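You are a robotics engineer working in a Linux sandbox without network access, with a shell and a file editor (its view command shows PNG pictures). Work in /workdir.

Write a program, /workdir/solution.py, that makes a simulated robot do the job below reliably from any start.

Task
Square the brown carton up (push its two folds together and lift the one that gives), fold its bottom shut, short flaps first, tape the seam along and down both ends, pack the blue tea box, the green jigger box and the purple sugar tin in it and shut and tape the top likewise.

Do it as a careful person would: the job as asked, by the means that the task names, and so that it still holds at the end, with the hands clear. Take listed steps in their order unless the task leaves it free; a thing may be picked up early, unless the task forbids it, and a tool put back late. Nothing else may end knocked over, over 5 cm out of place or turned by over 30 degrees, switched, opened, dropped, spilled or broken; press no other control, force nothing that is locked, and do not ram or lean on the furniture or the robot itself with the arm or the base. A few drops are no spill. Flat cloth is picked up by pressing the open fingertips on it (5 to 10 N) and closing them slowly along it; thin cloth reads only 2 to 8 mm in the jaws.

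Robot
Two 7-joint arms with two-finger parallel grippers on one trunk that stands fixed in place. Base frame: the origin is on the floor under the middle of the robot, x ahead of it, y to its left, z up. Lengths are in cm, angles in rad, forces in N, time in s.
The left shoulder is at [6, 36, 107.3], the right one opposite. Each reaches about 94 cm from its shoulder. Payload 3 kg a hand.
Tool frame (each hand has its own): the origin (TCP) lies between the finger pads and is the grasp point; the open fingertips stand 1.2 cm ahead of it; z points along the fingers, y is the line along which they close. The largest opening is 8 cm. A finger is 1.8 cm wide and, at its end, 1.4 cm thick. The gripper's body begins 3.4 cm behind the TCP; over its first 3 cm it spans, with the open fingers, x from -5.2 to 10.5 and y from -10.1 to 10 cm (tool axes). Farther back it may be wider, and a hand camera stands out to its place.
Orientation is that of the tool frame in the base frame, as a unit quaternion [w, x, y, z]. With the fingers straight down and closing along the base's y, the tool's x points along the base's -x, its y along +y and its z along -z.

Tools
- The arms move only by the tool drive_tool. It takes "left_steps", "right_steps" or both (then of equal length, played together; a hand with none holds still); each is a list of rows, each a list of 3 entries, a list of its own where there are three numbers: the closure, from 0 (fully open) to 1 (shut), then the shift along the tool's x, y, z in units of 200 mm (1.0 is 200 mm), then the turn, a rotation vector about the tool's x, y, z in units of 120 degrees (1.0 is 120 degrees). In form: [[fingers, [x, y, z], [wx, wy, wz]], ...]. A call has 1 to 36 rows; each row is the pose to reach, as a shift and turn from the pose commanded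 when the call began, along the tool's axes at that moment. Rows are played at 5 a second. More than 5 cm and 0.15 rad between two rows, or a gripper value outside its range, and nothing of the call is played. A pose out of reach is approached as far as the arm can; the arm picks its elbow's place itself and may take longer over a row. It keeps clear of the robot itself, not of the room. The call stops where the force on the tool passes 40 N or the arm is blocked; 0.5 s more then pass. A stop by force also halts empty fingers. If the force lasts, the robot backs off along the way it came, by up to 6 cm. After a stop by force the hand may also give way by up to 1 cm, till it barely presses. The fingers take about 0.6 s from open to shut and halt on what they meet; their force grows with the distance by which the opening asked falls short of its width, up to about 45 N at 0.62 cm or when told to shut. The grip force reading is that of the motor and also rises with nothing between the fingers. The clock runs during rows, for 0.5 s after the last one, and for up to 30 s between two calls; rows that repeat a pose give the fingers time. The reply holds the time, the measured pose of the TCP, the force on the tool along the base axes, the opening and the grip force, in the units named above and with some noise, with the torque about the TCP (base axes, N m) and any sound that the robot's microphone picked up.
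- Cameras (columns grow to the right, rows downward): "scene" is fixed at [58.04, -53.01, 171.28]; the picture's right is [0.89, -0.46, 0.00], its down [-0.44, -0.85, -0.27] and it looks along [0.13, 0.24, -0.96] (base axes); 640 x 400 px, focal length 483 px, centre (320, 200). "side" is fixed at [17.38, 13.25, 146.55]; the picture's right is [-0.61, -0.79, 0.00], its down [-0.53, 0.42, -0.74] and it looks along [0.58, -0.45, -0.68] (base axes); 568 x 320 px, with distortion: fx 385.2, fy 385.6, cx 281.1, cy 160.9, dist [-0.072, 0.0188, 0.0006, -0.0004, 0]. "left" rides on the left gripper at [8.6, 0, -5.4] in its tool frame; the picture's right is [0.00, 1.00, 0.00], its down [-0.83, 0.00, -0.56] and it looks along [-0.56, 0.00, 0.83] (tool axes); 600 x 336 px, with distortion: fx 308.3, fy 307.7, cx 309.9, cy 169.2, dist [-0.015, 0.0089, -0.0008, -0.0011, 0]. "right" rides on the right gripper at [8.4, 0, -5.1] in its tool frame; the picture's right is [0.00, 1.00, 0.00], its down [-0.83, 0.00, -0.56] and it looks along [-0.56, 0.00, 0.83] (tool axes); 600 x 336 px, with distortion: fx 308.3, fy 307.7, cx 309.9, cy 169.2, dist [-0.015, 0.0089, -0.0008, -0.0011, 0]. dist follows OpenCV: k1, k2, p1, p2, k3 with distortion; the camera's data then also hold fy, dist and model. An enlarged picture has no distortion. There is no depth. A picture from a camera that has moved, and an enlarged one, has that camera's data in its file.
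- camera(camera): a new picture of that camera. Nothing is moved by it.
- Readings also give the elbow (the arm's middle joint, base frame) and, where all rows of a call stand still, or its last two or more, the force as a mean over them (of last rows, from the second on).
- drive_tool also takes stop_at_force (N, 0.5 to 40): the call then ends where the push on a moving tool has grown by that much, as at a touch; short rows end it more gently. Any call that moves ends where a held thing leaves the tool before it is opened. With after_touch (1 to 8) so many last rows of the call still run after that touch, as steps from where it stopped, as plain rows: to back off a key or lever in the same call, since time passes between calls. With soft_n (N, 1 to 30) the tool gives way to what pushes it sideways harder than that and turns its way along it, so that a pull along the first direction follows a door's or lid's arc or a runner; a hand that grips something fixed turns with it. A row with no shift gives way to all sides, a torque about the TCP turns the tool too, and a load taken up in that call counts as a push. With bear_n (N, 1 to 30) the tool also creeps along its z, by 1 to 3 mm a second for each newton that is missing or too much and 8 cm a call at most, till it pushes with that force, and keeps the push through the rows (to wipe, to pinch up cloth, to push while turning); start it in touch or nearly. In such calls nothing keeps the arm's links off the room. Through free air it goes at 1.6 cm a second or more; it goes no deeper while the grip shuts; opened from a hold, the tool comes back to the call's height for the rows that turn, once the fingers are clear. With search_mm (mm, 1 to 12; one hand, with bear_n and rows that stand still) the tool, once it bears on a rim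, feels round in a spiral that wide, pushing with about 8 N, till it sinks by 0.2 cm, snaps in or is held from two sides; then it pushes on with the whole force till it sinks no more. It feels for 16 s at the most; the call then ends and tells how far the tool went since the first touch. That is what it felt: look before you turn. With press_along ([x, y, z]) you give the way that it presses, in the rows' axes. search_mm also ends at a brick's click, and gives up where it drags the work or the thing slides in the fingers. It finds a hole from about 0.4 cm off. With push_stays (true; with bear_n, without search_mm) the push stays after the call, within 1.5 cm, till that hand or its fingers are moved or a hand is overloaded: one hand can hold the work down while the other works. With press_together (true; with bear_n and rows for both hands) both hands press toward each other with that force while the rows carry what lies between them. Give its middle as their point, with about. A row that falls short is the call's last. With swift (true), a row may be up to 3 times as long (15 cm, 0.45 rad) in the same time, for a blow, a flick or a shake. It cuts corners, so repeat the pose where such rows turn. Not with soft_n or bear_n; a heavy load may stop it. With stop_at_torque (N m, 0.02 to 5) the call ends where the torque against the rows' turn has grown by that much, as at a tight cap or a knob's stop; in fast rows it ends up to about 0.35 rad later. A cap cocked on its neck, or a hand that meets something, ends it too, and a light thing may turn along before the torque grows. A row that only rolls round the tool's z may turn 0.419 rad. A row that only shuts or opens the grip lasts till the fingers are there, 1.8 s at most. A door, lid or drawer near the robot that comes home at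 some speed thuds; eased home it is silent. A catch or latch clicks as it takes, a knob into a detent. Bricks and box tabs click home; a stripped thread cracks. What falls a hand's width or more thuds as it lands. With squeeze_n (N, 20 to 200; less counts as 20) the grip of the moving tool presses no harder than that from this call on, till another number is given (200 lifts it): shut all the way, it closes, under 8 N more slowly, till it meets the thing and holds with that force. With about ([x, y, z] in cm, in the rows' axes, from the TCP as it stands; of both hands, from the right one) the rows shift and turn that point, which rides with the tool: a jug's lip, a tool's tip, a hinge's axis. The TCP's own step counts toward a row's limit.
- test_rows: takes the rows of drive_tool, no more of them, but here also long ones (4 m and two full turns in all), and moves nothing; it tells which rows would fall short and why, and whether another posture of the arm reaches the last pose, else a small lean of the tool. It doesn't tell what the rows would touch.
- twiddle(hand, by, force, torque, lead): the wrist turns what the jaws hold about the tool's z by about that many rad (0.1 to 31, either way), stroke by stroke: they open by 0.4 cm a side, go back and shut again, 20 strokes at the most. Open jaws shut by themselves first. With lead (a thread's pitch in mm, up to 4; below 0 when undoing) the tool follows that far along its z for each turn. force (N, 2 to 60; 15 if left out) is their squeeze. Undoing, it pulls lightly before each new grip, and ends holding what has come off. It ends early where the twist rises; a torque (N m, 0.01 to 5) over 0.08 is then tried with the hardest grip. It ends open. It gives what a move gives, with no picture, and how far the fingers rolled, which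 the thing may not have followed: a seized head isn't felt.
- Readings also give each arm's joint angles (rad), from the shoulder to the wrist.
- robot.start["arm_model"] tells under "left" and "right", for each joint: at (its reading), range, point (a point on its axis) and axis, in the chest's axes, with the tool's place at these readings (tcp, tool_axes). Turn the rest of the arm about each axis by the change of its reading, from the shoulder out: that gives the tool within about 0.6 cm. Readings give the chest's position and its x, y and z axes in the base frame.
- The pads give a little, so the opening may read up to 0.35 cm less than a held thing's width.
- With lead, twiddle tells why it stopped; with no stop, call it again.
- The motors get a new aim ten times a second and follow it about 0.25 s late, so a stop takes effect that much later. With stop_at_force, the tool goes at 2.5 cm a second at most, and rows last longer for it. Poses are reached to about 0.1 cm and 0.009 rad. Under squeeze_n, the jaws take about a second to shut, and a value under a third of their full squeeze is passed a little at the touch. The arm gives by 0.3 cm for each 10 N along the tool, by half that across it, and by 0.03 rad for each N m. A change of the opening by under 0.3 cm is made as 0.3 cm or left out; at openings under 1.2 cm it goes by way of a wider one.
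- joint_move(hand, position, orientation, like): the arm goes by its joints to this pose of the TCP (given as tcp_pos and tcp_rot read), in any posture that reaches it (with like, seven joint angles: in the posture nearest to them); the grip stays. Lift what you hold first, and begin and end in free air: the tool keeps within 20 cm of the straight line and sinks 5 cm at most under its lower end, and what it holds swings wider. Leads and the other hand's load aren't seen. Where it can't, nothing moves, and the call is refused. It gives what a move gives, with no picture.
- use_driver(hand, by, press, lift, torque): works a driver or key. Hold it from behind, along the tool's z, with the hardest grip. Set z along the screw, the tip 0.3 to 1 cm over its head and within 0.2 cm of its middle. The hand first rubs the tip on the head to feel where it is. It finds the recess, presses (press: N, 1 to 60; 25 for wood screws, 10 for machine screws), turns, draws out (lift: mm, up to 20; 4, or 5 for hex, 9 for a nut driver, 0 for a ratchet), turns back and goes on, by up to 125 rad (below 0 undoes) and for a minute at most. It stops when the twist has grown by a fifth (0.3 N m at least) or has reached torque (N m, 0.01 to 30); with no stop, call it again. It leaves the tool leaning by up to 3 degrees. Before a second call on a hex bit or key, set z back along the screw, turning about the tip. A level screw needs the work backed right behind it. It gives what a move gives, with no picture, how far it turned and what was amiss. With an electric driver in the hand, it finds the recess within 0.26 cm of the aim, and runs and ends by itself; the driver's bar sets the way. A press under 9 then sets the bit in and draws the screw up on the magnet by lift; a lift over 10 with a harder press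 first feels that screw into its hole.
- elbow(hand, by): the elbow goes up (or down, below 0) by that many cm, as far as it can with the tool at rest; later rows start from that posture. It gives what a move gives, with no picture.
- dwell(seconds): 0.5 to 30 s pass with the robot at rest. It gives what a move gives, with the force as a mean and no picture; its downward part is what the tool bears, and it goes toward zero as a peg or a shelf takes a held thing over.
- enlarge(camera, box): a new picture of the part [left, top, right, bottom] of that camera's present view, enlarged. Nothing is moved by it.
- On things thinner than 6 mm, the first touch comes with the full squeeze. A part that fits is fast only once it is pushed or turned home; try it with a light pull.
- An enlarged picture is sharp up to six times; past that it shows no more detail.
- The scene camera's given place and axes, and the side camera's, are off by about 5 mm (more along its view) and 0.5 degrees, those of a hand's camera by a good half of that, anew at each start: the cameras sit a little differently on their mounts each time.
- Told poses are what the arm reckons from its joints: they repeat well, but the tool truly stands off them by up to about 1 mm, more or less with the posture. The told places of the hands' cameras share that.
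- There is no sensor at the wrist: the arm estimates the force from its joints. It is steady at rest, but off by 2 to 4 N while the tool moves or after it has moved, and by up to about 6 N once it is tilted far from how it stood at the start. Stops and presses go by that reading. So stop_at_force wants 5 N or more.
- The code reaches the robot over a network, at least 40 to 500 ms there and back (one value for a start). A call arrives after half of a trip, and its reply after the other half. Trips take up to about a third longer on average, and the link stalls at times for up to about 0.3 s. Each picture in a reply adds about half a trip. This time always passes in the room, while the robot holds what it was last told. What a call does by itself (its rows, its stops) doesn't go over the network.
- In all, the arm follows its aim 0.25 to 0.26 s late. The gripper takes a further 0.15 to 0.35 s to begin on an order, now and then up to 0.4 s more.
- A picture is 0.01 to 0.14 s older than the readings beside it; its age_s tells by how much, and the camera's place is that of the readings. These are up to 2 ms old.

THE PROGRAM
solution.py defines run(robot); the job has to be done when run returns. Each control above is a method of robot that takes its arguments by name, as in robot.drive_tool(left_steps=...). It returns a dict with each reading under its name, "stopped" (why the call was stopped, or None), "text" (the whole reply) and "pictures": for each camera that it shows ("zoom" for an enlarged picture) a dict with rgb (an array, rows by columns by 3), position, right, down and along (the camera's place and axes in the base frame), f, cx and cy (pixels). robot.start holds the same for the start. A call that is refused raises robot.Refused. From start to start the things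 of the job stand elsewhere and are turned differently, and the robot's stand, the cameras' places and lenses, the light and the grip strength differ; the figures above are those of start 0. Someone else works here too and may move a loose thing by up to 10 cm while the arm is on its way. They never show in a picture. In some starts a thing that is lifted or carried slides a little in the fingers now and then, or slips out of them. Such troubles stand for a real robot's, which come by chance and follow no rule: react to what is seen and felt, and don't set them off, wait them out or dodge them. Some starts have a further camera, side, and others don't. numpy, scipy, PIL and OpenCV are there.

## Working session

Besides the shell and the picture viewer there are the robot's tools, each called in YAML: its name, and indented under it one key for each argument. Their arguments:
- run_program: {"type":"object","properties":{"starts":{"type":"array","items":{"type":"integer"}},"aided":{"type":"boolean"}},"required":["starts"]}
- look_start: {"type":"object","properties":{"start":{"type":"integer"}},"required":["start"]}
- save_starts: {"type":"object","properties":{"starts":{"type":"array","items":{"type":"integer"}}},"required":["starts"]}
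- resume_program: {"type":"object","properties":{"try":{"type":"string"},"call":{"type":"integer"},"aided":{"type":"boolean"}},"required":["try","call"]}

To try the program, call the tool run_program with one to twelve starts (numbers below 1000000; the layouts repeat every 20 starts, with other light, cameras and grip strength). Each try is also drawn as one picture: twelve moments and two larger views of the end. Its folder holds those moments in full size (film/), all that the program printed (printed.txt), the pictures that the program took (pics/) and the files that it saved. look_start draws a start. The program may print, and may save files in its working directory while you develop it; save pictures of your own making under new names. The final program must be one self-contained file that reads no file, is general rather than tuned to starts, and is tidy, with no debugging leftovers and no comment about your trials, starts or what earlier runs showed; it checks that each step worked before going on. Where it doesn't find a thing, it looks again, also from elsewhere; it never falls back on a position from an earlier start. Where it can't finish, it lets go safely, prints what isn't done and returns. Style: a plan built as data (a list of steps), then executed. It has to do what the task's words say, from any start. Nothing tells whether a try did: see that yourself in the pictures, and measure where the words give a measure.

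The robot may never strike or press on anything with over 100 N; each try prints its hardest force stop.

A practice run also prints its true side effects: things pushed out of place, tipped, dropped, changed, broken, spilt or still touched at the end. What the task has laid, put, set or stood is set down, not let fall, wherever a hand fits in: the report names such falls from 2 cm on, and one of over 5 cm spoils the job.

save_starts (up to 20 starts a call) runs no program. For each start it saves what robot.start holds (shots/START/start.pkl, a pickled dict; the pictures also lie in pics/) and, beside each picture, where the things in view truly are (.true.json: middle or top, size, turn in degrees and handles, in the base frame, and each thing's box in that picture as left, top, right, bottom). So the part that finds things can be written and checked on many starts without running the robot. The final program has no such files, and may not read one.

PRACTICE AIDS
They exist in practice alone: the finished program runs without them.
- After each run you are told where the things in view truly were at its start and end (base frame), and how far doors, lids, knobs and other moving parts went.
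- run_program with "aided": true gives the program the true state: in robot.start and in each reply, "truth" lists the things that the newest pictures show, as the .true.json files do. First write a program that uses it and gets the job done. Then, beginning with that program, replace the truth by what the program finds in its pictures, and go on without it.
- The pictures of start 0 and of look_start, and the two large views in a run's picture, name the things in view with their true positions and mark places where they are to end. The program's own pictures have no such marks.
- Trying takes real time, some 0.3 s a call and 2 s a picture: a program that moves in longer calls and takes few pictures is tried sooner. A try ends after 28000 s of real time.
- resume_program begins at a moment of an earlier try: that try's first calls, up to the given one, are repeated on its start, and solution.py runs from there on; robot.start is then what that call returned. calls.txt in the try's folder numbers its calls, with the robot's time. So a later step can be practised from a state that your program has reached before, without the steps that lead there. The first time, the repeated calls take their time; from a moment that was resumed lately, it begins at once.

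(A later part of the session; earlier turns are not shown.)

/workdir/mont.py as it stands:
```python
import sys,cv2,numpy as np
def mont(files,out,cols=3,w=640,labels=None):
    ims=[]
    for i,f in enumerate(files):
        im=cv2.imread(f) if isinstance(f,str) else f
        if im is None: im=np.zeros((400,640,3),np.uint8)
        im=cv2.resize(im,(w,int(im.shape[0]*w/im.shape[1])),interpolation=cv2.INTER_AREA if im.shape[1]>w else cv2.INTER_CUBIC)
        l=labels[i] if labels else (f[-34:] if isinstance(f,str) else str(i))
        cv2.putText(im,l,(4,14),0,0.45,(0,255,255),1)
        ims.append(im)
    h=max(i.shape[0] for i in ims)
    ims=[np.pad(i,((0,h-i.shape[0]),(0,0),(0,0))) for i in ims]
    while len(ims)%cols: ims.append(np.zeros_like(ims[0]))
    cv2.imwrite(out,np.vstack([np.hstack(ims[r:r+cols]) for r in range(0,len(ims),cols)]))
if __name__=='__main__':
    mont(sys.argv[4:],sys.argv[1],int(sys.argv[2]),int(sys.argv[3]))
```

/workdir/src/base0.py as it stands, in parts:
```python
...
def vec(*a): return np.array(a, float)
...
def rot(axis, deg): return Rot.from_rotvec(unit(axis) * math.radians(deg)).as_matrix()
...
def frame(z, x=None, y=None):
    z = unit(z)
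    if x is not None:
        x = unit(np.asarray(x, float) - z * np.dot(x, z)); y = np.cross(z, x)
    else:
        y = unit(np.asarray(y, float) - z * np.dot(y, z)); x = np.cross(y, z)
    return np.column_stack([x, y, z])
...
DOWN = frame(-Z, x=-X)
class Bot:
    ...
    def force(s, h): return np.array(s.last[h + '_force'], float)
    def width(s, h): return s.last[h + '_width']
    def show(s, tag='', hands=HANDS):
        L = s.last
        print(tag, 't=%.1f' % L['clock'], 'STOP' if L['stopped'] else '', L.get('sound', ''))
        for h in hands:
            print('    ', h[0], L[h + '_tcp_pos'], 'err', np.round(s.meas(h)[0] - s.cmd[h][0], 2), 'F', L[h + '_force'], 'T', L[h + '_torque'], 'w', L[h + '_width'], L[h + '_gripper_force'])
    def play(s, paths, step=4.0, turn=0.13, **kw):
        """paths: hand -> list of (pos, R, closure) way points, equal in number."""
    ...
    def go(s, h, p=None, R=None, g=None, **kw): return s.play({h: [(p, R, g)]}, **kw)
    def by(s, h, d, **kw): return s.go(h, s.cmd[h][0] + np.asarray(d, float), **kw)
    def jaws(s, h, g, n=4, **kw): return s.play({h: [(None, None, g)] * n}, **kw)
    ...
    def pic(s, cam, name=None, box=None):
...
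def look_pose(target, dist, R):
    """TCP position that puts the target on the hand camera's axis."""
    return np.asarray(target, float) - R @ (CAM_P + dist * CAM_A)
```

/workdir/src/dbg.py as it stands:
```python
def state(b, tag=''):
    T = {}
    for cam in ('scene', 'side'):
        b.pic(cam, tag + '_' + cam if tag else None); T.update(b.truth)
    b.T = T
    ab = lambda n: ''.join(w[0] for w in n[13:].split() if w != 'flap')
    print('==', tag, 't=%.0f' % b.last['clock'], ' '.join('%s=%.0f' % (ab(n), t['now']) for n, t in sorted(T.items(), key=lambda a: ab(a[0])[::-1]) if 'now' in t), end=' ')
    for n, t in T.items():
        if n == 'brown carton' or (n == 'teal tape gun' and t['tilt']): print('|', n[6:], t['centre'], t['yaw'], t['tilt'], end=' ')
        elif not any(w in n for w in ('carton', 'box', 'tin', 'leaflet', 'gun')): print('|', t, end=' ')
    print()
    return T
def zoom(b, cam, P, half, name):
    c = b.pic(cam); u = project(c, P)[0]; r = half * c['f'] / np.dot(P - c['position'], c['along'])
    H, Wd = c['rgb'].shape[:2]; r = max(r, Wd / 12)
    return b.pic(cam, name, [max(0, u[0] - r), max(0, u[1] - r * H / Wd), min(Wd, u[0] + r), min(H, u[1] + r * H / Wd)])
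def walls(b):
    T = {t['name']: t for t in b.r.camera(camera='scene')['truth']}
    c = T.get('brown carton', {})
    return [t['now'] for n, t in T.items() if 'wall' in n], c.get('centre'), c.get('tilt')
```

View /workdir/v/a.png

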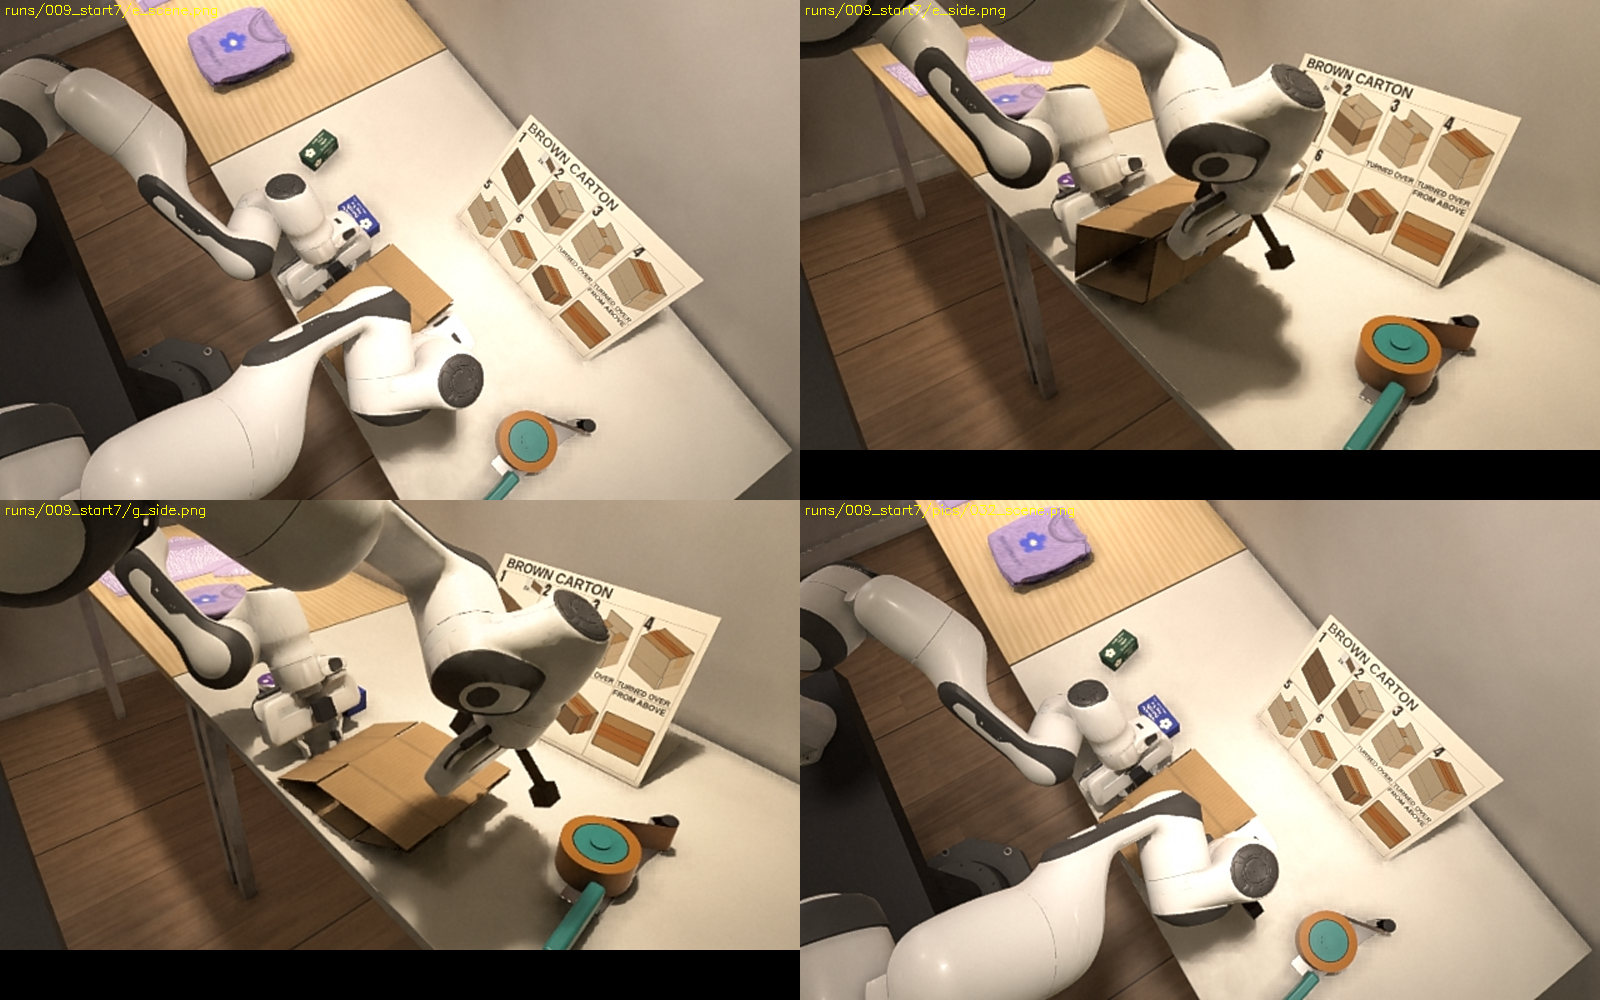

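```bash
cd /workdir
cat > src/e5.py <<'E'
def run(robot):
    b = Bot(robot)
    G = vec(75,-60.1,76.9); u = rot(Z,10) @ X; v = np.cross(Z,u)
    p = G - 5*u - 1.75*v; R = frame(-Z, x=-u)
    b.play({'right': [(p+Z*15, R, .3), (p+Z*4,), (p,)]}); b.show('at',['right'])
    b.last = robot.dwell(seconds=1); b.show('rest',['right'])
    b.jaws('right', 1, 6); b.show('grip',['right']); b.pic('right','grip')
    b.by('right', Z*4, step=.5); b.last = robot.dwell(seconds=1); b.show('lift',['right']); state(b,'lift'); print(b.T.get('teal tape gun'))
    b.by('right', Z*20, step=1.5); state(b,'lift2'); print(b.T.get('teal tape gun')); print(b.last['right_joint angles'])
E
cat src/base0.py src/kin0.py src/dbg.py src/e5.py > solution.py
```

```text
(no output)
```

run_program:
  starts: [4]
  aided: true

```text
start 4: the program ran to its end; ended at 15 s after 11 calls; force stops 0; side effects: none; picture: runs/010_start4/film.png
truly, at the start (base frame, cm): brown carton middle [78.0, -22.6, 74.2], turned -117.0 degrees; blue tea box middle [64.0, 3.1, 76.1], turned -93.0 degrees; brown carton inside top [74.0, -20.6, 80.8], turned -117.0 degrees; green jigger box middle [76.9, 7.6, 76.1], turned -71.0 degrees; purple sugar tin middle [87.8, 2.7, 76.0], turned -83.0 degrees; brown carton back bottom flap middle [64.7, -30.5, 75.0], turned to 0.0 degrees (shut 90.0, open 0.0); brown carton back wall middle [72.2, -34.2, 75.0], turned to 178.0 degrees (shut 90.0, open 0.0); brown carton right wall middle [70.9, -36.9, 74.4], turned to 2.0 degrees (shut 90.0, open 0.0); brown carton back top flap middle [79.7, -38.0, 75.0], turned to 0.0 degrees (shut 90.0, open 0.0); brown carton front bottom flap middle [70.5, -18.8, 74.2], turned to 0.0 degrees (shut 90.0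, open 0.0); brown carton left bottom flap middle [72.2, -16.3, 74.8], turned to 0.0 degrees (shut 90.0, open 0.0); brown carton left wall middle [79.4, -19.9, 74.8], turned to 2.0 degrees (shut 90.0, open 0.0); teal tape gun middle [75.0, -60.1, 76.9], turned 10.0 degrees; brown carton front top flap middle [85.5, -26.3, 74.2], turned to 0.0 degrees (shut 90.0, open 0.0); brown carton left top flap middle [86.5, -23.5, 74.8], turned to 0.0 degrees (shut 90.0, open 0.0)
truly, at the end (base frame, cm): brown carton middle [78.0, -22.6, 74.2], turned -117.0 degrees; blue tea box middle [64.0, 3.1, 76.1], turned -93.0 degrees; brown carton inside top [74.0, -20.6, 80.8], turned -117.0 degrees; green jigger box middle [76.9, 7.6, 76.1], turned -71.0 degrees; purple sugar tin middle [87.8, 2.7, 76.0], turned -83.0 degrees; teal tape gun middle [67.9, -61.8, 76.7], turned 69.0 degrees; brown carton right top flap middle [78.0, -40.5, 74.4], turned to -0.0 degrees (shut 90.0, open 0.0); brown carton right wall middle [70.9, -36.9, 74.4], turned to 2.0 degrees (shut 90.0, open 0.0); brown carton back top flap middle [79.7, -38.0, 75.0], turned to 0.0 degrees (shut 90.0, open 0.0); brown carton back wall middle [72.2, -34.2, 75.0], turned to 178.0 degrees (shut 90.0, open 0.0); brown carton right bottom flap middle [63.7, -33.3, 74.4], turned to -0.0 degrees (shut 90.0, open 0.0); brown carton back bottom flap middle [64.7, -30.5, 75.0], turned to 0.0 degrees (shut 90.0, open 0.0); brown carton left bottom flap middle [72.2, -16.3, 74.8], turned to 0.0 degrees (shut 90.0, open 0.0)
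truly, parts that move: brown carton back bottom flap turns from 90 (shut) to 0 (open) degrees: 0 at the start, 0 to 0 on the way, 0 at the end; brown carton back wall turns from 90 (shut) to 0 (open) degrees: 178 at the start, 178 to 178 on the way, 178 at the end; brown carton right wall turns from 90 (shut) to 0 (open) degrees: 2 at the start, 2 to 2 on the way, 2 at the end; brown carton back top flap turns from 90 (shut) to 0 (open) degrees: 0 at the start, 0 to 0 on the way, 0 at the end; brown carton front bottom flap turns from 90 (shut) to 0 (open) degrees: 0 at the start, 0 to 0 on the way, 0 at the end; brown carton left bottom flap turns from 90 (shut) to 0 (open) degrees: 0 at the start, 0 to 0 on the way, 0 at the end; brown carton left wall turns from 90 (shut) to 0 (open) degrees: 2 at the start, 2 to 2 on the way, 2 at the end; brown carton front top flap turns from 90 (shut) to 0 (open) degrees: 0 at the start, 0 to 0 on the way, 0 at the end
at t=3.2  
     r [70.42, -62.69, 76.95] err [0.04 0.   0.05] F [-0.3, 0.5, 0.7] T [0.0, 0.17, -0.01] w 5.6 0.1
rest t=4.9  
     r [70.41, -62.7, 76.94] err [ 0.03 -0.01  0.04] F [-0.8, -0.5, 0.9] T [0.09, 0.09, -0.05] w 5.6 0.1
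grip t=7.4  
     r [70.4, -62.69, 76.93] err [0.02 0.   0.03] F [-0.4, 0.0, -0.8] T [0.15, 0.2, 0.03] w 2.2 43.2
lift t=11.5  
     r [70.4, -62.69, 80.9] err [0.02 0.   0.  ] F [0.8, -0.2, -5.2] T [-0.03, 0.5, -0.1] w 2.2 43.4
== lift t=12 bb=0 fb=0 lb=0 bt=0 ft=0 lt=0 bw=178 lw=2 rw=2 | carton [78.0, -22.6, 74.2] -117.0 0 
{'name': 'teal tape gun', 'centre': [74.9, -60.1, 80.9], 'size': [30.7, 12.5, 5.8], 'yaw': 10.0, 'tilt': 0, 'foot_top_z': [77.9, 83.9], 'handles': [[66.0, -63.4, 80.9]]}
  stopped: stopped in row 12 (right hand): the held thing left the tool; the commanded pose is now the measured one
== lift2 t=15 bb=0 lb=0 bt=0 bw=178 | carton [78.0, -22.6, 74.2] -117.0 0 | ape gun [67.9, -61.8, 76.8] 69.0 176 
{'name': 'teal tape gun', 'centre': [67.9, -61.8, 76.8], 'size': [30.7, 12.5, 5.8], 'yaw': 69.0, 'tilt': 176, 'foot_top_z': [72.9, 80.7], 'handles': [[62.9, -69.9, 76.2]]}
[-0.298, 0.545, -0.117, 1.539, 0.068, 1.058, -0.609]
```

```bash
cd /workdir; cat > src/e5.py <<'E'
def run(robot):
    b = Bot(robot)
    b.go('right', vec(62,-58,104)); b.pic('right'); t = b.truth['teal tape gun']
    G = vec(*t['centre']); u = rot(Z,t['yaw']) @ X; v = np.cross(Z,u)
    p = G - 5*u - 1.75*v; R = frame(-Z, x=-u)
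    b.play({'right': [(p+Z*15, R, .3), (p+Z*4,), (p,)]})
    b.jaws('right', 1, 6); print(b.width('right'), b.last['right_gripper_force'])
    for d in (2,2,4,4,4,4,-10,10,-19):
        ok = b.by('right', Z*d, step=1.0)
        T = {t['name']: t for t in b.last['truth']}
        b.pic('right'); t = b.truth.get('teal tape gun', {})
        print(d, b.last['clock'], b.width('right'), b.last['right_gripper_force'], b.force('right'), b.last['right_torque'], t.get('centre'), t.get('tilt'))
        if not ok: break
E
cat src/base0.py src/kin0.py src/dbg.py src/e5.py > solution.py
```

```text
(no output)
```

run_program:
  starts: [4,7,8]
  aided: true

```text
start 4: the program ran to its end; ended at 27 s after 22 calls; force stops 0; side effects: kit tape gun is still touched; picture: runs/011_start4/film.png
truly, at the start (base frame, cm): brown carton middle [78.0, -22.6, 74.2], turned -117.0 degrees; blue tea box middle [64.0, 3.1, 76.1], turned -93.0 degrees; brown carton inside top [74.0, -20.6, 80.8], turned -117.0 degrees; green jigger box middle [76.9, 7.6, 76.1], turned -71.0 degrees; purple sugar tin middle [87.8, 2.7, 76.0], turned -83.0 degrees; brown carton back bottom flap middle [64.7, -30.5, 75.0], turned to 0.0 degrees (shut 90.0, open 0.0); brown carton back wall middle [72.2, -34.2, 75.0], turned to 178.0 degrees (shut 90.0, open 0.0); brown carton right wall middle [70.9, -36.9, 74.4], turned to 2.0 degrees (shut 90.0, open 0.0); brown carton back top flap middle [79.7, -38.0, 75.0], turned to 0.0 degrees (shut 90.0, open 0.0); brown carton front bottom flap middle [70.5, -18.8, 74.2], turned to 0.0 degrees (shut 90.0, open 0.0); brown carton left bottom flap middle [72.2, -16.3, 74.8], turned to 0.0 degrees (shut 90.0, open 0.0); brown carton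 left wall middle [79.4, -19.9, 74.8], turned to 2.0 degrees (shut 90.0, open 0.0); teal tape gun middle [75.0, -60.1, 76.9], turned 10.0 degrees; brown carton front top flap middle [85.5, -26.3, 74.2], turned to 0.0 degrees (shut 90.0, open 0.0); brown carton left top flap middle [86.5, -23.5, 74.8], turned to 0.0 degrees (shut 90.0, open 0.0)
truly, at the end (base frame, cm): brown carton middle [78.0, -22.6, 74.2], turned -117.0 degrees; blue tea box middle [64.0, 3.1, 76.1], turned -93.0 degrees; brown carton inside top [74.0, -20.6, 80.8], turned -117.0 degrees; green jigger box middle [76.9, 7.6, 76.1], turned -71.0 degrees; purple sugar tin middle [87.8, 2.7, 76.0], turned -83.0 degrees; teal tape gun middle [75.0, -60.1, 77.9], turned 10.0 degrees; brown carton right top flap middle [78.0, -40.5, 74.4], turned to -0.0 degrees (shut 90.0, open 0.0); brown carton right wall middle [70.9, -36.9, 74.4], turned to 2.0 degrees (shut 90.0, open 0.0); brown carton back top flap middle [79.7, -38.0, 75.0], turned to 0.0 degrees (shut 90.0, open 0.0); brown carton back wall middle [72.2, -34.2, 75.0], turned to 178.0 degrees (shut 90.0, open 0.0); brown carton back bottom flap middle [64.7, -30.5, 75.0], turned to 0.0 degrees (shut 90.0, open 0.0); brown carton front top flap middle [85.5, -26.3, 74.2], turned to 0.0 degrees (shut 90.0, open 0.0); brown carton left top flap middle [86.5, -23.5, 74.8], turned to 0.0 degrees (shut 90.0, open 0.0); brown carton left wall middle [79.4, -19.9, 74.8], turned to 2.0 degrees (shut 90.0, open 0.0); brown carton front bottom flap middle [70.5, -18.8, 74.2], turned to 0.0 degrees (shut 90.0, open 0.0); brown carton left bottom flap middle [72.2, -16.3, 74.8], turned to 0.0 degrees (shut 90.0, open 0.0)
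truly, parts that move: brown carton back bottom flap turns from 90 (shut) to 0 (open) degrees: 0 at the start, 0 to 0 on the way, 0 at the end; brown carton back wall turns from 90 (shut) to 0 (open) degrees: 178 at the start, 178 to 178 on the way, 178 at the end; brown carton right wall turns from 90 (shut) to 0 (open) degrees: 2 at the start, 2 to 2 on the way, 2 at the end; brown carton back top flap turns from 90 (shut) to 0 (open) degrees: 0 at the start, 0 to 0 on the way, 0 at the end; brown carton front bottom flap turns from 90 (shut) to 0 (open) degrees: 0 at the start, 0 to 0 on the way, 0 at the end; brown carton left bottom flap turns from 90 (shut) to 0 (open) degrees: 0 at the start, 0 to 0 on the way, 0 at the end; brown carton left wall turns from 90 (shut) to 0 (open) degrees: 2 at the start, 2 to 2 on the way, 2 at the end; brown carton front top flap turns from 90 (shut) to 0 (open) degrees: 0 at the start, 0 to 0 on the way, 0 at the end
2.2 43.1
2 8.2 2.2 43.3 [ 0.   0.9 -3.8] [-0.1, 0.35, -0.04] [75.0, -60.1, 79.0] 0
2 9.5 2.2 43.4 [ 0.4  0.4 -4.1] [-0.09, 0.44, -0.01] [74.9, -60.1, 80.9] 0
4 11.2 2.2 43.4 [-1.  -0.5 -3.8] [-0.09, 0.26, -0.01] [74.9, -60.1, 84.9] 0
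4 12.8 2.2 43.0 [ 0.1  0.  -4.8] [-0.12, 0.25, -0.15] [75.0, -60.1, 89.0] 0
4 14.5 2.2 42.8 [-0.2  1.1 -4.5] [-0.15, 0.29, -0.17] [74.9, -60.0, 93.0] 0
4 16.1 2.2 42.5 [-0.3  0.3 -4.1] [-0.06, 0.34, -0.08] [75.0, -60.1, 96.9] 0
-10 19.0 2.2 43.0 [-1.2  1.2 -4.7] [-0.28, 0.27, 0.01] [75.0, -60.0, 86.9] 0
10 21.9 2.2 42.5 [ 0.2 -0.4 -4.4] [0.03, 0.39, -0.23] [74.9, -60.1, 96.9] 0
-19 26.6 2.2 42.9 [-0.4  1.1 -3.8] [-0.17, 0.32, 0.09] [75.0, -60.1, 77.9] 0

start 7: the program ran to its end; ended at 30 s after 22 calls; force stops 0; side effects: kit tape gun is still touched; picture: runs/011_start7/film.png
truly, at the start (base frame, cm): brown carton middle [65.2, -26.4, 74.2], turned -83.0 degrees; blue tea box middle [75.6, -5.8, 76.1], turned 95.0 degrees; brown carton inside top [60.8, -27.0, 80.8], turned -83.0 degrees; green jigger box middle [76.8, 15.2, 76.1], turned 19.0 degrees; purple sugar tin middle [66.3, 5.7, 76.0], turned 93.0 degrees; brown carton left bottom flap middle [56.9, -24.5, 74.8], turned to 0.0 degrees (shut 90.0, open 0.0); brown carton front bottom flap middle [56.9, -27.5, 74.2], turned to 0.0 degrees (shut 90.0, open 0.0); brown carton back bottom flap middle [58.6, -40.4, 75.0], turned to 0.0 degrees (shut 90.0, open 0.0); brown carton left wall middle [64.8, -23.4, 74.8], turned to 2.0 degrees (shut 90.0, open 0.0); brown carton right bottom flap middle [59.4, -43.3, 74.4], turned to -0.0 degrees (shut 90.0, open 0.0); brown carton back wall middle [66.9, -39.3, 75.0], turned to 178.0 degrees (shut 90.0, open 0.0); brown carton right wall middle [67.3, -42.3, 74.4], turned to 2.0 degrees (shut 90.0, open 0.0); brown carton left top flap middle [72.8, -22.4, 74.8], turned to 0.0 degrees (shut 90.0, open 0.0); brown carton front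 top flap middle [73.5, -25.3, 74.2], turned to 0.0 degrees (shut 90.0, open 0.0); brown carton back top flap middle [75.2, -38.2, 75.0], turned to 0.0 degrees (shut 90.0, open 0.0)
truly, at the end (base frame, cm): brown carton middle [65.2, -26.4, 74.2], turned -83.0 degrees; blue tea box middle [75.6, -5.8, 76.1], turned 95.0 degrees; brown carton inside top [60.8, -27.0, 80.8], turned -83.0 degrees; green jigger box middle [76.8, 15.2, 76.1], turned 19.0 degrees; purple sugar tin middle [66.3, 5.7, 76.0], turned 93.0 degrees; teal tape gun middle [75.0, -65.1, 77.9], turned 10.0 degrees; brown carton right wall middle [67.3, -42.3, 74.4], turned to 2.0 degrees (shut 90.0, open 0.0); brown carton right bottom flap middle [59.4, -43.3, 74.4], turned to -0.0 degrees (shut 90.0, open 0.0); brown carton back wall middle [66.9, -39.3, 75.0], turned to 178.0 degrees (shut 90.0, open 0.0); brown carton back bottom flap middle [58.6, -40.4, 75.0], turned to 0.0 degrees (shut 90.0, open 0.0); brown carton back top flap middle [75.2, -38.2, 75.0], turned to 0.0 degrees (shut 90.0, open 0.0); brown carton front bottom flap middle [56.9, -27.5, 74.2], turned to 0.0 degrees (shut 90.0, open 0.0); brown carton front top flap middle [73.5, -25.3, 74.2], turned to 0.0 degrees (shut 90.0, open 0.0); brown carton left wall middle [64.8, -23.4, 74.8], turned to 2.0 degrees (shut 90.0, open 0.0)
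truly, parts that move: brown carton left bottom flap turns from 90 (shut) to 0 (open) degrees: 0 at the start, 0 to 0 on the way, 0 at the end; brown carton front bottom flap turns from 90 (shut) to 0 (open) degrees: 0 at the start, 0 to 0 on the way, 0 at the end; brown carton back bottom flap turns from 90 (shut) to 0 (open) degrees: 0 at the start, 0 to 0 on the way, 0 at the end; brown carton left wall turns from 90 (shut) to 0 (open) degrees: 2 at the start, 2 to 2 on the way, 2 at the end; brown carton right bottom flap turns from 90 (shut) to 0 (open) degrees: -0 at the start, -0 to -0 on the way, -0 at the end; brown carton back wall turns from 90 (shut) to 0 (open) degrees: 178 at the start, 178 to 178 on the way, 178 at the end; brown carton right wall turns from 90 (shut) to 0 (open) degrees: 2 at the start, 2 to 2 on the way, 2 at the end; brown carton left top flap turns from 90 (shut) to 0 (open) degrees: 0 at the start, 0 to 0 on the way, 0 at the end
2.2 42.7
2 8.9 2.2 42.4 [ 2.  -1.2 -6.5] [0.14, 0.41, 0.08] [74.9, -65.2, 78.9] 0
2 10.5 2.2 41.9 [ 2.7  0.3 -5.3] [-0.04, 0.45, -0.24] [74.9, -65.2, 80.9] 0
4 12.6 2.2 41.6 [ 1.3 -0.1 -5.8] [-0.1, 0.35, 0.02] [74.9, -65.2, 84.9] 0
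4 14.6 2.2 42.6 [ 1.1 -0.7 -6.7] [0.0, 0.31, 0.02] [75.0, -65.1, 88.8] 0
4 16.6 2.2 42.1 [ 1.3  1.2 -5.9] [-0.24, 0.39, -0.1] [75.0, -65.2, 92.9] 0
4 18.5 2.2 41.9 [ 1.3  1.3 -6.9] [-0.15, 0.32, -0.01] [74.9, -65.2, 96.9] 0
-10 21.7 2.2 42.0 [ 0.4  1.  -5.9] [-0.29, 0.33, 0.01] [74.9, -65.2, 86.9] 0
10 24.9 2.2 41.6 [ 0.  -1.2 -6.7] [-0.01, 0.29, -0.08] [74.9, -65.2, 96.8] 0
-19 29.8 2.2 42.0 [ 1.6  0.4 -5.7] [-0.04, 0.43, 0.02] [75.0, -65.1, 77.9] 0

start 8: the program ran to its end; ended at 25 s after 22 calls; force stops 0; side effects: kit tape gun is still touched; picture: runs/011_start8/film.png
truly, at the start (base frame, cm): brown carton middle [76.7, -31.5, 74.2], turned -109.0 degrees; blue tea box middle [60.1, 6.9, 76.1], turned 59.0 degrees; brown carton inside top [72.5, -30.0, 80.8], turned -109.0 degrees; green jigger box middle [87.5, 4.1, 76.1], turned -60.0 degrees; purple sugar tin middle [73.9, -13.9, 76.0], turned 5.0 degrees; brown carton back bottom flap middle [64.5, -41.0, 75.0], turned to 0.0 degrees (shut 90.0, open 0.0); brown carton right bottom flap middle [63.9, -43.9, 74.4], turned to -0.0 degrees (shut 90.0, open 0.0); brown carton right wall middle [71.5, -46.6, 74.4], turned to 2.0 degrees (shut 90.0, open 0.0); brown carton back wall middle [72.5, -43.7, 75.0], turned to 178.0 degrees (shut 90.0, open 0.0); brown carton front bottom flap middle [68.8, -28.7, 74.2], turned to 0.0 degrees (shut 90.0, open 0.0); brown carton left bottom flap middle [70.2, -26.0, 74.8], turned to 0.0 degrees (shut 90.0, open 0.0); brown carton back top flap middle [80.4, -46.5, 75.0], turned to 0.0 degrees (shut 90.0, open 0.0); brown carton left wall middle [77.7, -28.6, 74.8], turned to 2.0 degrees (shut 90.0, open 0.0); teal tape gun middle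 [75.0, -65.1, 76.9], turned 10.0 degrees
truly, at the end (base frame, cm): brown carton middle [76.7, -31.5, 74.2], turned -109.0 degrees; blue tea box middle [60.1, 6.9, 76.1], turned 59.0 degrees; brown carton inside top [72.5, -30.0, 80.8], turned -109.0 degrees; green jigger box middle [87.5, 4.1, 76.1], turned -60.0 degrees; purple sugar tin middle [73.9, -13.9, 76.0], turned 5.0 degrees; teal tape gun middle [75.0, -65.1, 77.9], turned 10.0 degrees; brown carton right top flap middle [79.0, -49.2, 74.4], turned to -0.0 degrees (shut 90.0, open 0.0); brown carton right wall middle [71.5, -46.6, 74.4], turned to 2.0 degrees (shut 90.0, open 0.0); brown carton back top flap middle [80.4, -46.5, 75.0], turned to 0.0 degrees (shut 90.0, open 0.0); brown carton back wall middle [72.5, -43.7, 75.0], turned to 178.0 degrees (shut 90.0, open 0.0); brown carton back bottom flap middle [64.5, -41.0, 75.0], turned to 0.0 degrees (shut 90.0, open 0.0); brown carton front top flap middle [84.6, -34.2, 74.2], turned to 0.0 degrees (shut 90.0, open 0.0); brown carton front bottom flap middle [68.8, -28.7, 74.2], turned to 0.0 degrees (shut 90.0, open 0.0); brown carton left top flap middle [85.3, -31.2, 74.8], turned to 0.0 degrees (shut 90.0, open 0.0); brown carton left wall middle [77.7, -28.6, 74.8], turned to 2.0 degrees (shut 90.0, open 0.0); brown carton left bottom flap middle [70.2, -26.0, 74.8], turned to 0.0 degrees (shut 90.0, open 0.0)
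truly, parts that move: brown carton back bottom flap turns from 90 (shut) to 0 (open) degrees: 0 at the start, 0 to 0 on the way, 0 at the end; brown carton right bottom flap turns from 90 (shut) to 0 (open) degrees: -0 at the start, -0 to -0 on the way, -0 at the end; brown carton right wall turns from 90 (shut) to 0 (open) degrees: 2 at the start, 2 to 2 on the way, 2 at the end; brown carton back wall turns from 90 (shut) to 0 (open) degrees: 178 at the start, 178 to 178 on the way, 178 at the end; brown carton front bottom flap turns from 90 (shut) to 0 (open) degrees: 0 at the start, 0 to 0 on the way, 0 at the end; brown carton left bottom flap turns from 90 (shut) to 0 (open) degrees: 0 at the start, 0 to 0 on the way, 0 at the end; brown carton back top flap turns from 90 (shut) to 0 (open) degrees: 0 at the start, 0 to 0 on the way, 0 at the end; brown carton left wall turns from 90 (shut) to 0 (open) degrees: 2 at the start, 2 to 2 on the way, 2 at the end
2.21 29.3
2 7.5 2.21 28.8 [ 0.3 -0.4 -4.8] [0.05, 0.03, -0.19] [75.0, -65.1, 78.9] 0
2 8.6 2.21 29.1 [-0.6 -0.7 -4.2] [-0.06, 0.12, -0.05] [74.9, -65.1, 80.9] 0
4 10.3 2.21 29.1 [-1.   0.  -4.8] [-0.21, 0.19, -0.13] [75.0, -65.1, 84.9] 0
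4 11.8 2.21 28.6 [-0.2 -0.6 -5.2] [-0.06, 0.23, -0.04] [74.9, -65.1, 88.9] 0
4 13.3 2.21 28.9 [ 0.   0.4 -4. ] [-0.05, 0.31, -0.26] [74.9, -65.1, 92.9] 0
4 14.8 2.21 29.0 [-0.8 -1.4 -5.2] [-0.02, 0.02, 0.0] [74.9, -65.1, 96.8] 0
-10 17.5 2.21 29.1 [-0.3 -0.2 -4.3] [-0.21, 0.09, -0.18] [75.0, -65.1, 86.9] 0
10 20.2 2.21 28.8 [-0.8 -1.1 -5. ] [0.09, 0.06, -0.18] [75.0, -65.1, 96.8] 0
-19 24.8 2.21 28.5 [-0.1 -1.6 -3.4] [0.11, 0.23, 0.07] [75.0, -65.1, 77.9] 0
```

```bash
cd /workdir
cat > src/gun0.py <<'E'
GRASP = vec(-5, -1.75, 0)
ROLLER = vec(14.15, -4.9, 0); BLADE = vec(13.0, -2.3, 0)
G2T = np.diag([-1., 1, -1])
def gun_pose(P, travel, lean, up=Z):
    """TCP pose with the roller's axis at P; handle leaning toward the travel by lean degrees."""
    w = np.cross(-up, -travel)
    Rg = rot(np.cross(up, travel), lean) @ np.column_stack([-up, -travel, w])
    return P + Rg @ (GRASP - ROLLER), Rg @ G2T
def take_gun(b, G, yaw):
    u = rot(Z,yaw) @ X; v = np.cross(Z,u)
    p = G + GRASP[0]*u + GRASP[1]*v; R = frame(-Z, x=-u)
    b.play({'right': [(p+Z*15, R, .3), (p+Z*4,), (p,)]})
    b.jaws('right', 1, 6)
E
cat > src/e5.py <<'E'
def run(robot):
    b = Bot(robot); H=['right']
    take_gun(b, vec(75,-60.1,76.9), 10)
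    b.by('right', Z*24, step=1.0)
    P = vec(78,-29,76.4)
    p, R = gun_pose(P+Z*8, -X, 0)
    b.go('right', p, R, step=2, turn=.08); print(b.last['right_joint angles']); b.show('up',H)
    RL = rot(Z,-90) @ rot(Y,-35) @ DOWN
    pl = look_pose(P+vec(-8,0,2), 34, RL); b.play({'left':[(pl+Z*8,RL),(pl,)]})
    b.pic('left','a')
    b.by('right', -Z*6.5, step=1); b.show('near',H)
    b.by('right', -Z*3, step=.2, stop_at_force=6); b.show('touch',H)
    b.by('right', -Z*.3); b.show('press',H); b.pic('left','b')
    for k in range(3):
        b.by('right', -X*3, step=.5); b.show('roll',H)
    b.pic('left','c'); state(b,'c')
    b.by('right', -X*3+Z*2, step=.5); b.show('lift',H); b.pic('left','d'); state(b,'d')
    print(b.last['text'])
E
cat src/base0.py src/kin0.py src/dbg.py src/gun0.py src/e5.py > solution.py
```

```text
(no output)
```

run_program:
  starts: [4]
  aided: true

```text
start 4: the program ran to its end; ended at 34 s after 20 calls; force stops 0; side effects: kit tape gun is still touched; picture: runs/012_start4/film.png
truly, at the start (base frame, cm): brown carton middle [78.0, -22.6, 74.2], turned -117.0 degrees; blue tea box middle [64.0, 3.1, 76.1], turned -93.0 degrees; brown carton inside top [74.0, -20.6, 80.8], turned -117.0 degrees; green jigger box middle [76.9, 7.6, 76.1], turned -71.0 degrees; purple sugar tin middle [87.8, 2.7, 76.0], turned -83.0 degrees; brown carton back bottom flap middle [64.7, -30.5, 75.0], turned to 0.0 degrees (shut 90.0, open 0.0); brown carton back wall middle [72.2, -34.2, 75.0], turned to 178.0 degrees (shut 90.0, open 0.0); brown carton right wall middle [70.9, -36.9, 74.4], turned to 2.0 degrees (shut 90.0, open 0.0); brown carton back top flap middle [79.7, -38.0, 75.0], turned to 0.0 degrees (shut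 90.0, open 0.0); brown carton front bottom flap middle [70.5, -18.8, 74.2], turned to 0.0 degrees (shut 90.0, open 0.0); brown carton left bottom flap middle [72.2, -16.3, 74.8], turned to 0.0 degrees (shut 90.0, open 0.0); brown carton left wall middle [79.4, -19.9, 74.8], turned to 2.0 degrees (shut 90.0, open 0.0); teal tape gun middle [75.0, -60.1, 76.9], turned 10.0 degrees; brown carton front top flap middle [85.5, -26.3, 74.2], turned to 0.0 degrees (shut 90.0, open 0.0); brown carton left top flap middle [86.5, -23.5, 74.8], turned to 0.0 degrees (shut 90.0, open 0.0)
truly, at the end (base frame, cm): brown carton middle [78.0, -22.6, 74.2], turned -117.0 degrees; blue tea box middle [64.0, 3.1, 76.1], turned -93.0 degrees; brown carton inside top [74.0, -20.6, 80.8], turned -117.0 degrees; green jigger box middle [76.9, 7.6, 76.1], turned -71.0 degrees; purple sugar tin middle [87.8, 2.7, 76.0], turned -83.0 degrees; teal tape gun middle [66.6, -51.3, 92.4], turned -10.0 degrees; brown carton left bottom flap middle [72.2, -16.3, 74.8], turned to 0.0 degrees (shut 90.0, open 0.0); brown carton front bottom flap middle [70.5, -18.8, 74.2], turned to 0.0 degrees (shut 90.0, open 0.0); brown carton left wall middle [79.4, -19.9, 74.8], turned to 2.0 degrees (shut 90.0, open 0.0); brown carton back wall middle [72.2, -34.2, 75.0], turned to 178.0 degrees (shut 90.0, open 0.0); brown carton left top flap middle [86.5, -23.5, 74.8], turned to 0.0 degrees (shut 90.0, open 0.0); brown carton back bottom flap middle [64.7, -30.5, 75.0], turned to 0.0 degrees (shut 90.0, open 0.0); brown carton back top flap middle [79.7, -38.0, 75.0], turned to 0.0 degrees (shut 90.0, open 0.0); brown carton front top flap middle [85.5, -26.3, 74.2], turned to 0.0 degrees (shut 90.0,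 open 0.0); leaflet middle [108.1, -23.4, 87.3], turned -93.0 degrees
truly, parts that move: brown carton back bottom flap turns from 90 (shut) to 0 (open) degrees: 0 at the start, 0 to 0 on the way, 0 at the end; brown carton back wall turns from 90 (shut) to 0 (open) degrees: 178 at the start, 178 to 178 on the way, 178 at the end; brown carton right wall turns from 90 (shut) to 0 (open) degrees: 2 at the start, 2 to 2 on the way, 2 at the end; brown carton back top flap turns from 90 (shut) to 0 (open) degrees: 0 at the start, 0 to 0 on the way, 0 at the end; brown carton front bottom flap turns from 90 (shut) to 0 (open) degrees: 0 at the start, 0 to 0 on the way, 0 at the end; brown carton left bottom flap turns from 90 (shut) to 0 (open) degrees: 0 at the start, 0 to 0 on the way, 0 at the end; brown carton left wall turns from 90 (shut) to 0 (open) degrees: 2 at the start, 2 to 2 on the way, 2 at the end; brown carton front top flap turns from 90 (shut) to 0 (open) degrees: 0 at the start, 0 to 0 on the way, 0 at the end
  OFF right [ -7.6  -23.04  -1.87] [-0.92  0.76  0.92] 
[-0.34, 1.084, 0.019, 0.489, 0.304, 2.021, -0.007]
up t=14.0  
     r [73.55, -52.04, 101.68] err [0. 0. 0.] F [-0.2, -1.2, -5.8] T [0.4, 0.39, -0.17] w 2.2 43.8
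near t=20.3  
     r [73.66, -52.13, 95.23] err [ 0.11 -0.09  0.05] F [-0.6, -0.9, -4.4] T [0.16, 0.42, -0.07] w 2.2 43.3
touch t=24.0  
     r [73.64, -52.16, 92.2] err [ 0.09 -0.12  0.02] F [0.2, -1.0, -5.9] T [0.39, 0.41, 0.02] w 2.2 42.6
press t=24.8  
     r [73.65, -52.2, 91.95] err [ 0.1  -0.16  0.07] F [-0.2, -0.4, -5.6] T [0.37, 0.3, 0.03] w 2.2 43.5
roll t=26.9  
     r [70.65, -52.12, 91.91] err [ 0.1  -0.08  0.03] F [-0.4, -0.9, -5.1] T [0.35, 0.33, -0.18] w 2.2 43.3
roll t=28.7  
     r [67.69, -52.16, 91.93] err [ 0.14 -0.12  0.05] F [0.5, -1.2, -5.5] T [0.38, 0.58, -0.16] w 2.2 43.1
roll t=30.6  
     r [64.72, -52.13, 91.83] err [ 0.17 -0.09 -0.05] F [-0.2, -0.9, -5.3] T [0.35, 0.42, -0.01] w 2.2 43.0
== c t=31 bb=0 fb=0 lb=0 bt=0 ft=0 lt=0 bw=178 lw=2 rw=2 | carton [78.0, -22.6, 74.2] -117.0 0 | ape gun [69.6, -51.3, 90.4] -10.0 31 
lift t=33.5  
     r [61.72, -52.13, 93.89] err [ 0.17 -0.09  0.01] F [0.4, -1.2, -5.0] T [0.28, 0.41, -0.2] w 2.2 42.8
== d t=34 bb=0 fb=0 lb=0 bt=0 ft=0 lt=0 bw=178 lw=2 | carton [78.0, -22.6, 74.2] -117.0 0 | ape gun [66.6, -51.3, 92.4] -10.0 31 
clock: 33.5
left_tcp_pos: [70.01, -7.18, 90.99]
left_tcp_rot: [0.212, 0.674, 0.676, -0.211]
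left_force: [-0.1, 1.1, 1.0]
left_torque: [-0.29, -0.11, 0.14]
left_width: 8.01
left_gripper_force: 0.0
left_joint angles: [0.183, 0.81, 0.44, 1.484, 0.377, 0.648, -1.389]
left_elbow: [32.89, 27.4, 123.7]
right_tcp_pos: [61.72, -52.13, 93.89]
right_tcp_rot: [-0.189, 0.122, 0.956, 0.189]
right_force: [0.4, -1.2, -5.0]
right_torque: [0.28, 0.41, -0.2]
right_width: 2.2
right_gripper_force: 42.8
right_joint angles: [-0.22, 0.524, -0.18, 1.653, 0.347, 1.468, -0.269]
right_elbow: [27.92, -42.4, 130.6]
right joints allow a turn about the tool's z of: [2.443, -3.491]
chest position: [0.0, 0.0, 107.31]
chest axes: [[1.0, 0.0, -0.0001], [0.0, 1.0, 0.0001], [0.0001, -0.0001, 1.0]]
```

```bash
cd /workdir; R=$(ls -d runs/* | tail -1); head -18 $R/printed.txt; python3 mont.py v/a.png 2 800 $R/{a,b,c,d,c_side,d_scene}.png; tail -12 $R/calls.txt | tr '\n' ';'
```

```text
  OFF right [ -7.6  -23.04  -1.87] [-0.92  0.76  0.92] 
[-0.34, 1.084, 0.019, 0.489, 0.304, 2.021, -0.007]
up t=14.0  
     r [73.55, -52.04, 101.68] err [0. 0. 0.] F [-0.2, -1.2, -5.8] T [0.4, 0.39, -0.17] w 2.2 43.8
near t=20.3  
     r [73.66, -52.13, 95.23] err [ 0.11 -0.09  0.05] F [-0.6, -0.9, -4.4] T [0.16, 0.42, -0.07] w 2.2 43.3
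touch t=24.0  
     r [73.64, -52.16, 92.2] err [ 0.09 -0.12  0.02] F [0.2, -1.0, -5.9] T [0.39, 0.41, 0.02] w 2.2 42.6
press t=24.8  
     r [73.65, -52.2, 91.95] err [ 0.1  -0.16  0.07] F [-0.2, -0.4, -5.6] T [0.37, 0.3, 0.03] w 2.2 43.5
roll t=26.9  
     r [70.65, -52.12, 91.91] err [ 0.1  -0.08  0.03] F [-0.4, -0.9, -5.1] T [0.35, 0.33, -0.18] w 2.2 43.3
roll t=28.7  
     r [67.69, -52.16, 91.93] err [ 0.14 -0.12  0.05] F [0.5, -1.2, -5.5] T [0.38, 0.58, -0.16] w 2.2 43.1
roll t=30.6  
     r [64.72, -52.13, 91.83] err [ 0.17 -0.09 -0.05] F [-0.2, -0.9, -5.3] T [0.35, 0.42, -0.01] w 2.2 43.0
== c t=31 bb=0 fb=0 lb=0 bt=0 ft=0 lt=0 bw=178 lw=2 rw=2 | carton [78.0, -22.6, 74.2] -117.0 0 | ape gun [69.6, -51.3, 90.4] -10.0 31 
lift t=33.5  
9 24.8 s drive_tool;10 25.0 s camera;11 26.9 s drive_tool;12 28.7 s drive_tool;13 30.6 s drive_tool;14 30.7 s camera;15 31.0 s camera;16 31.2 s camera;17 33.5 s drive_tool;18 33.7 s camera;19 33.9 s camera;20 34.1 s camera;
```

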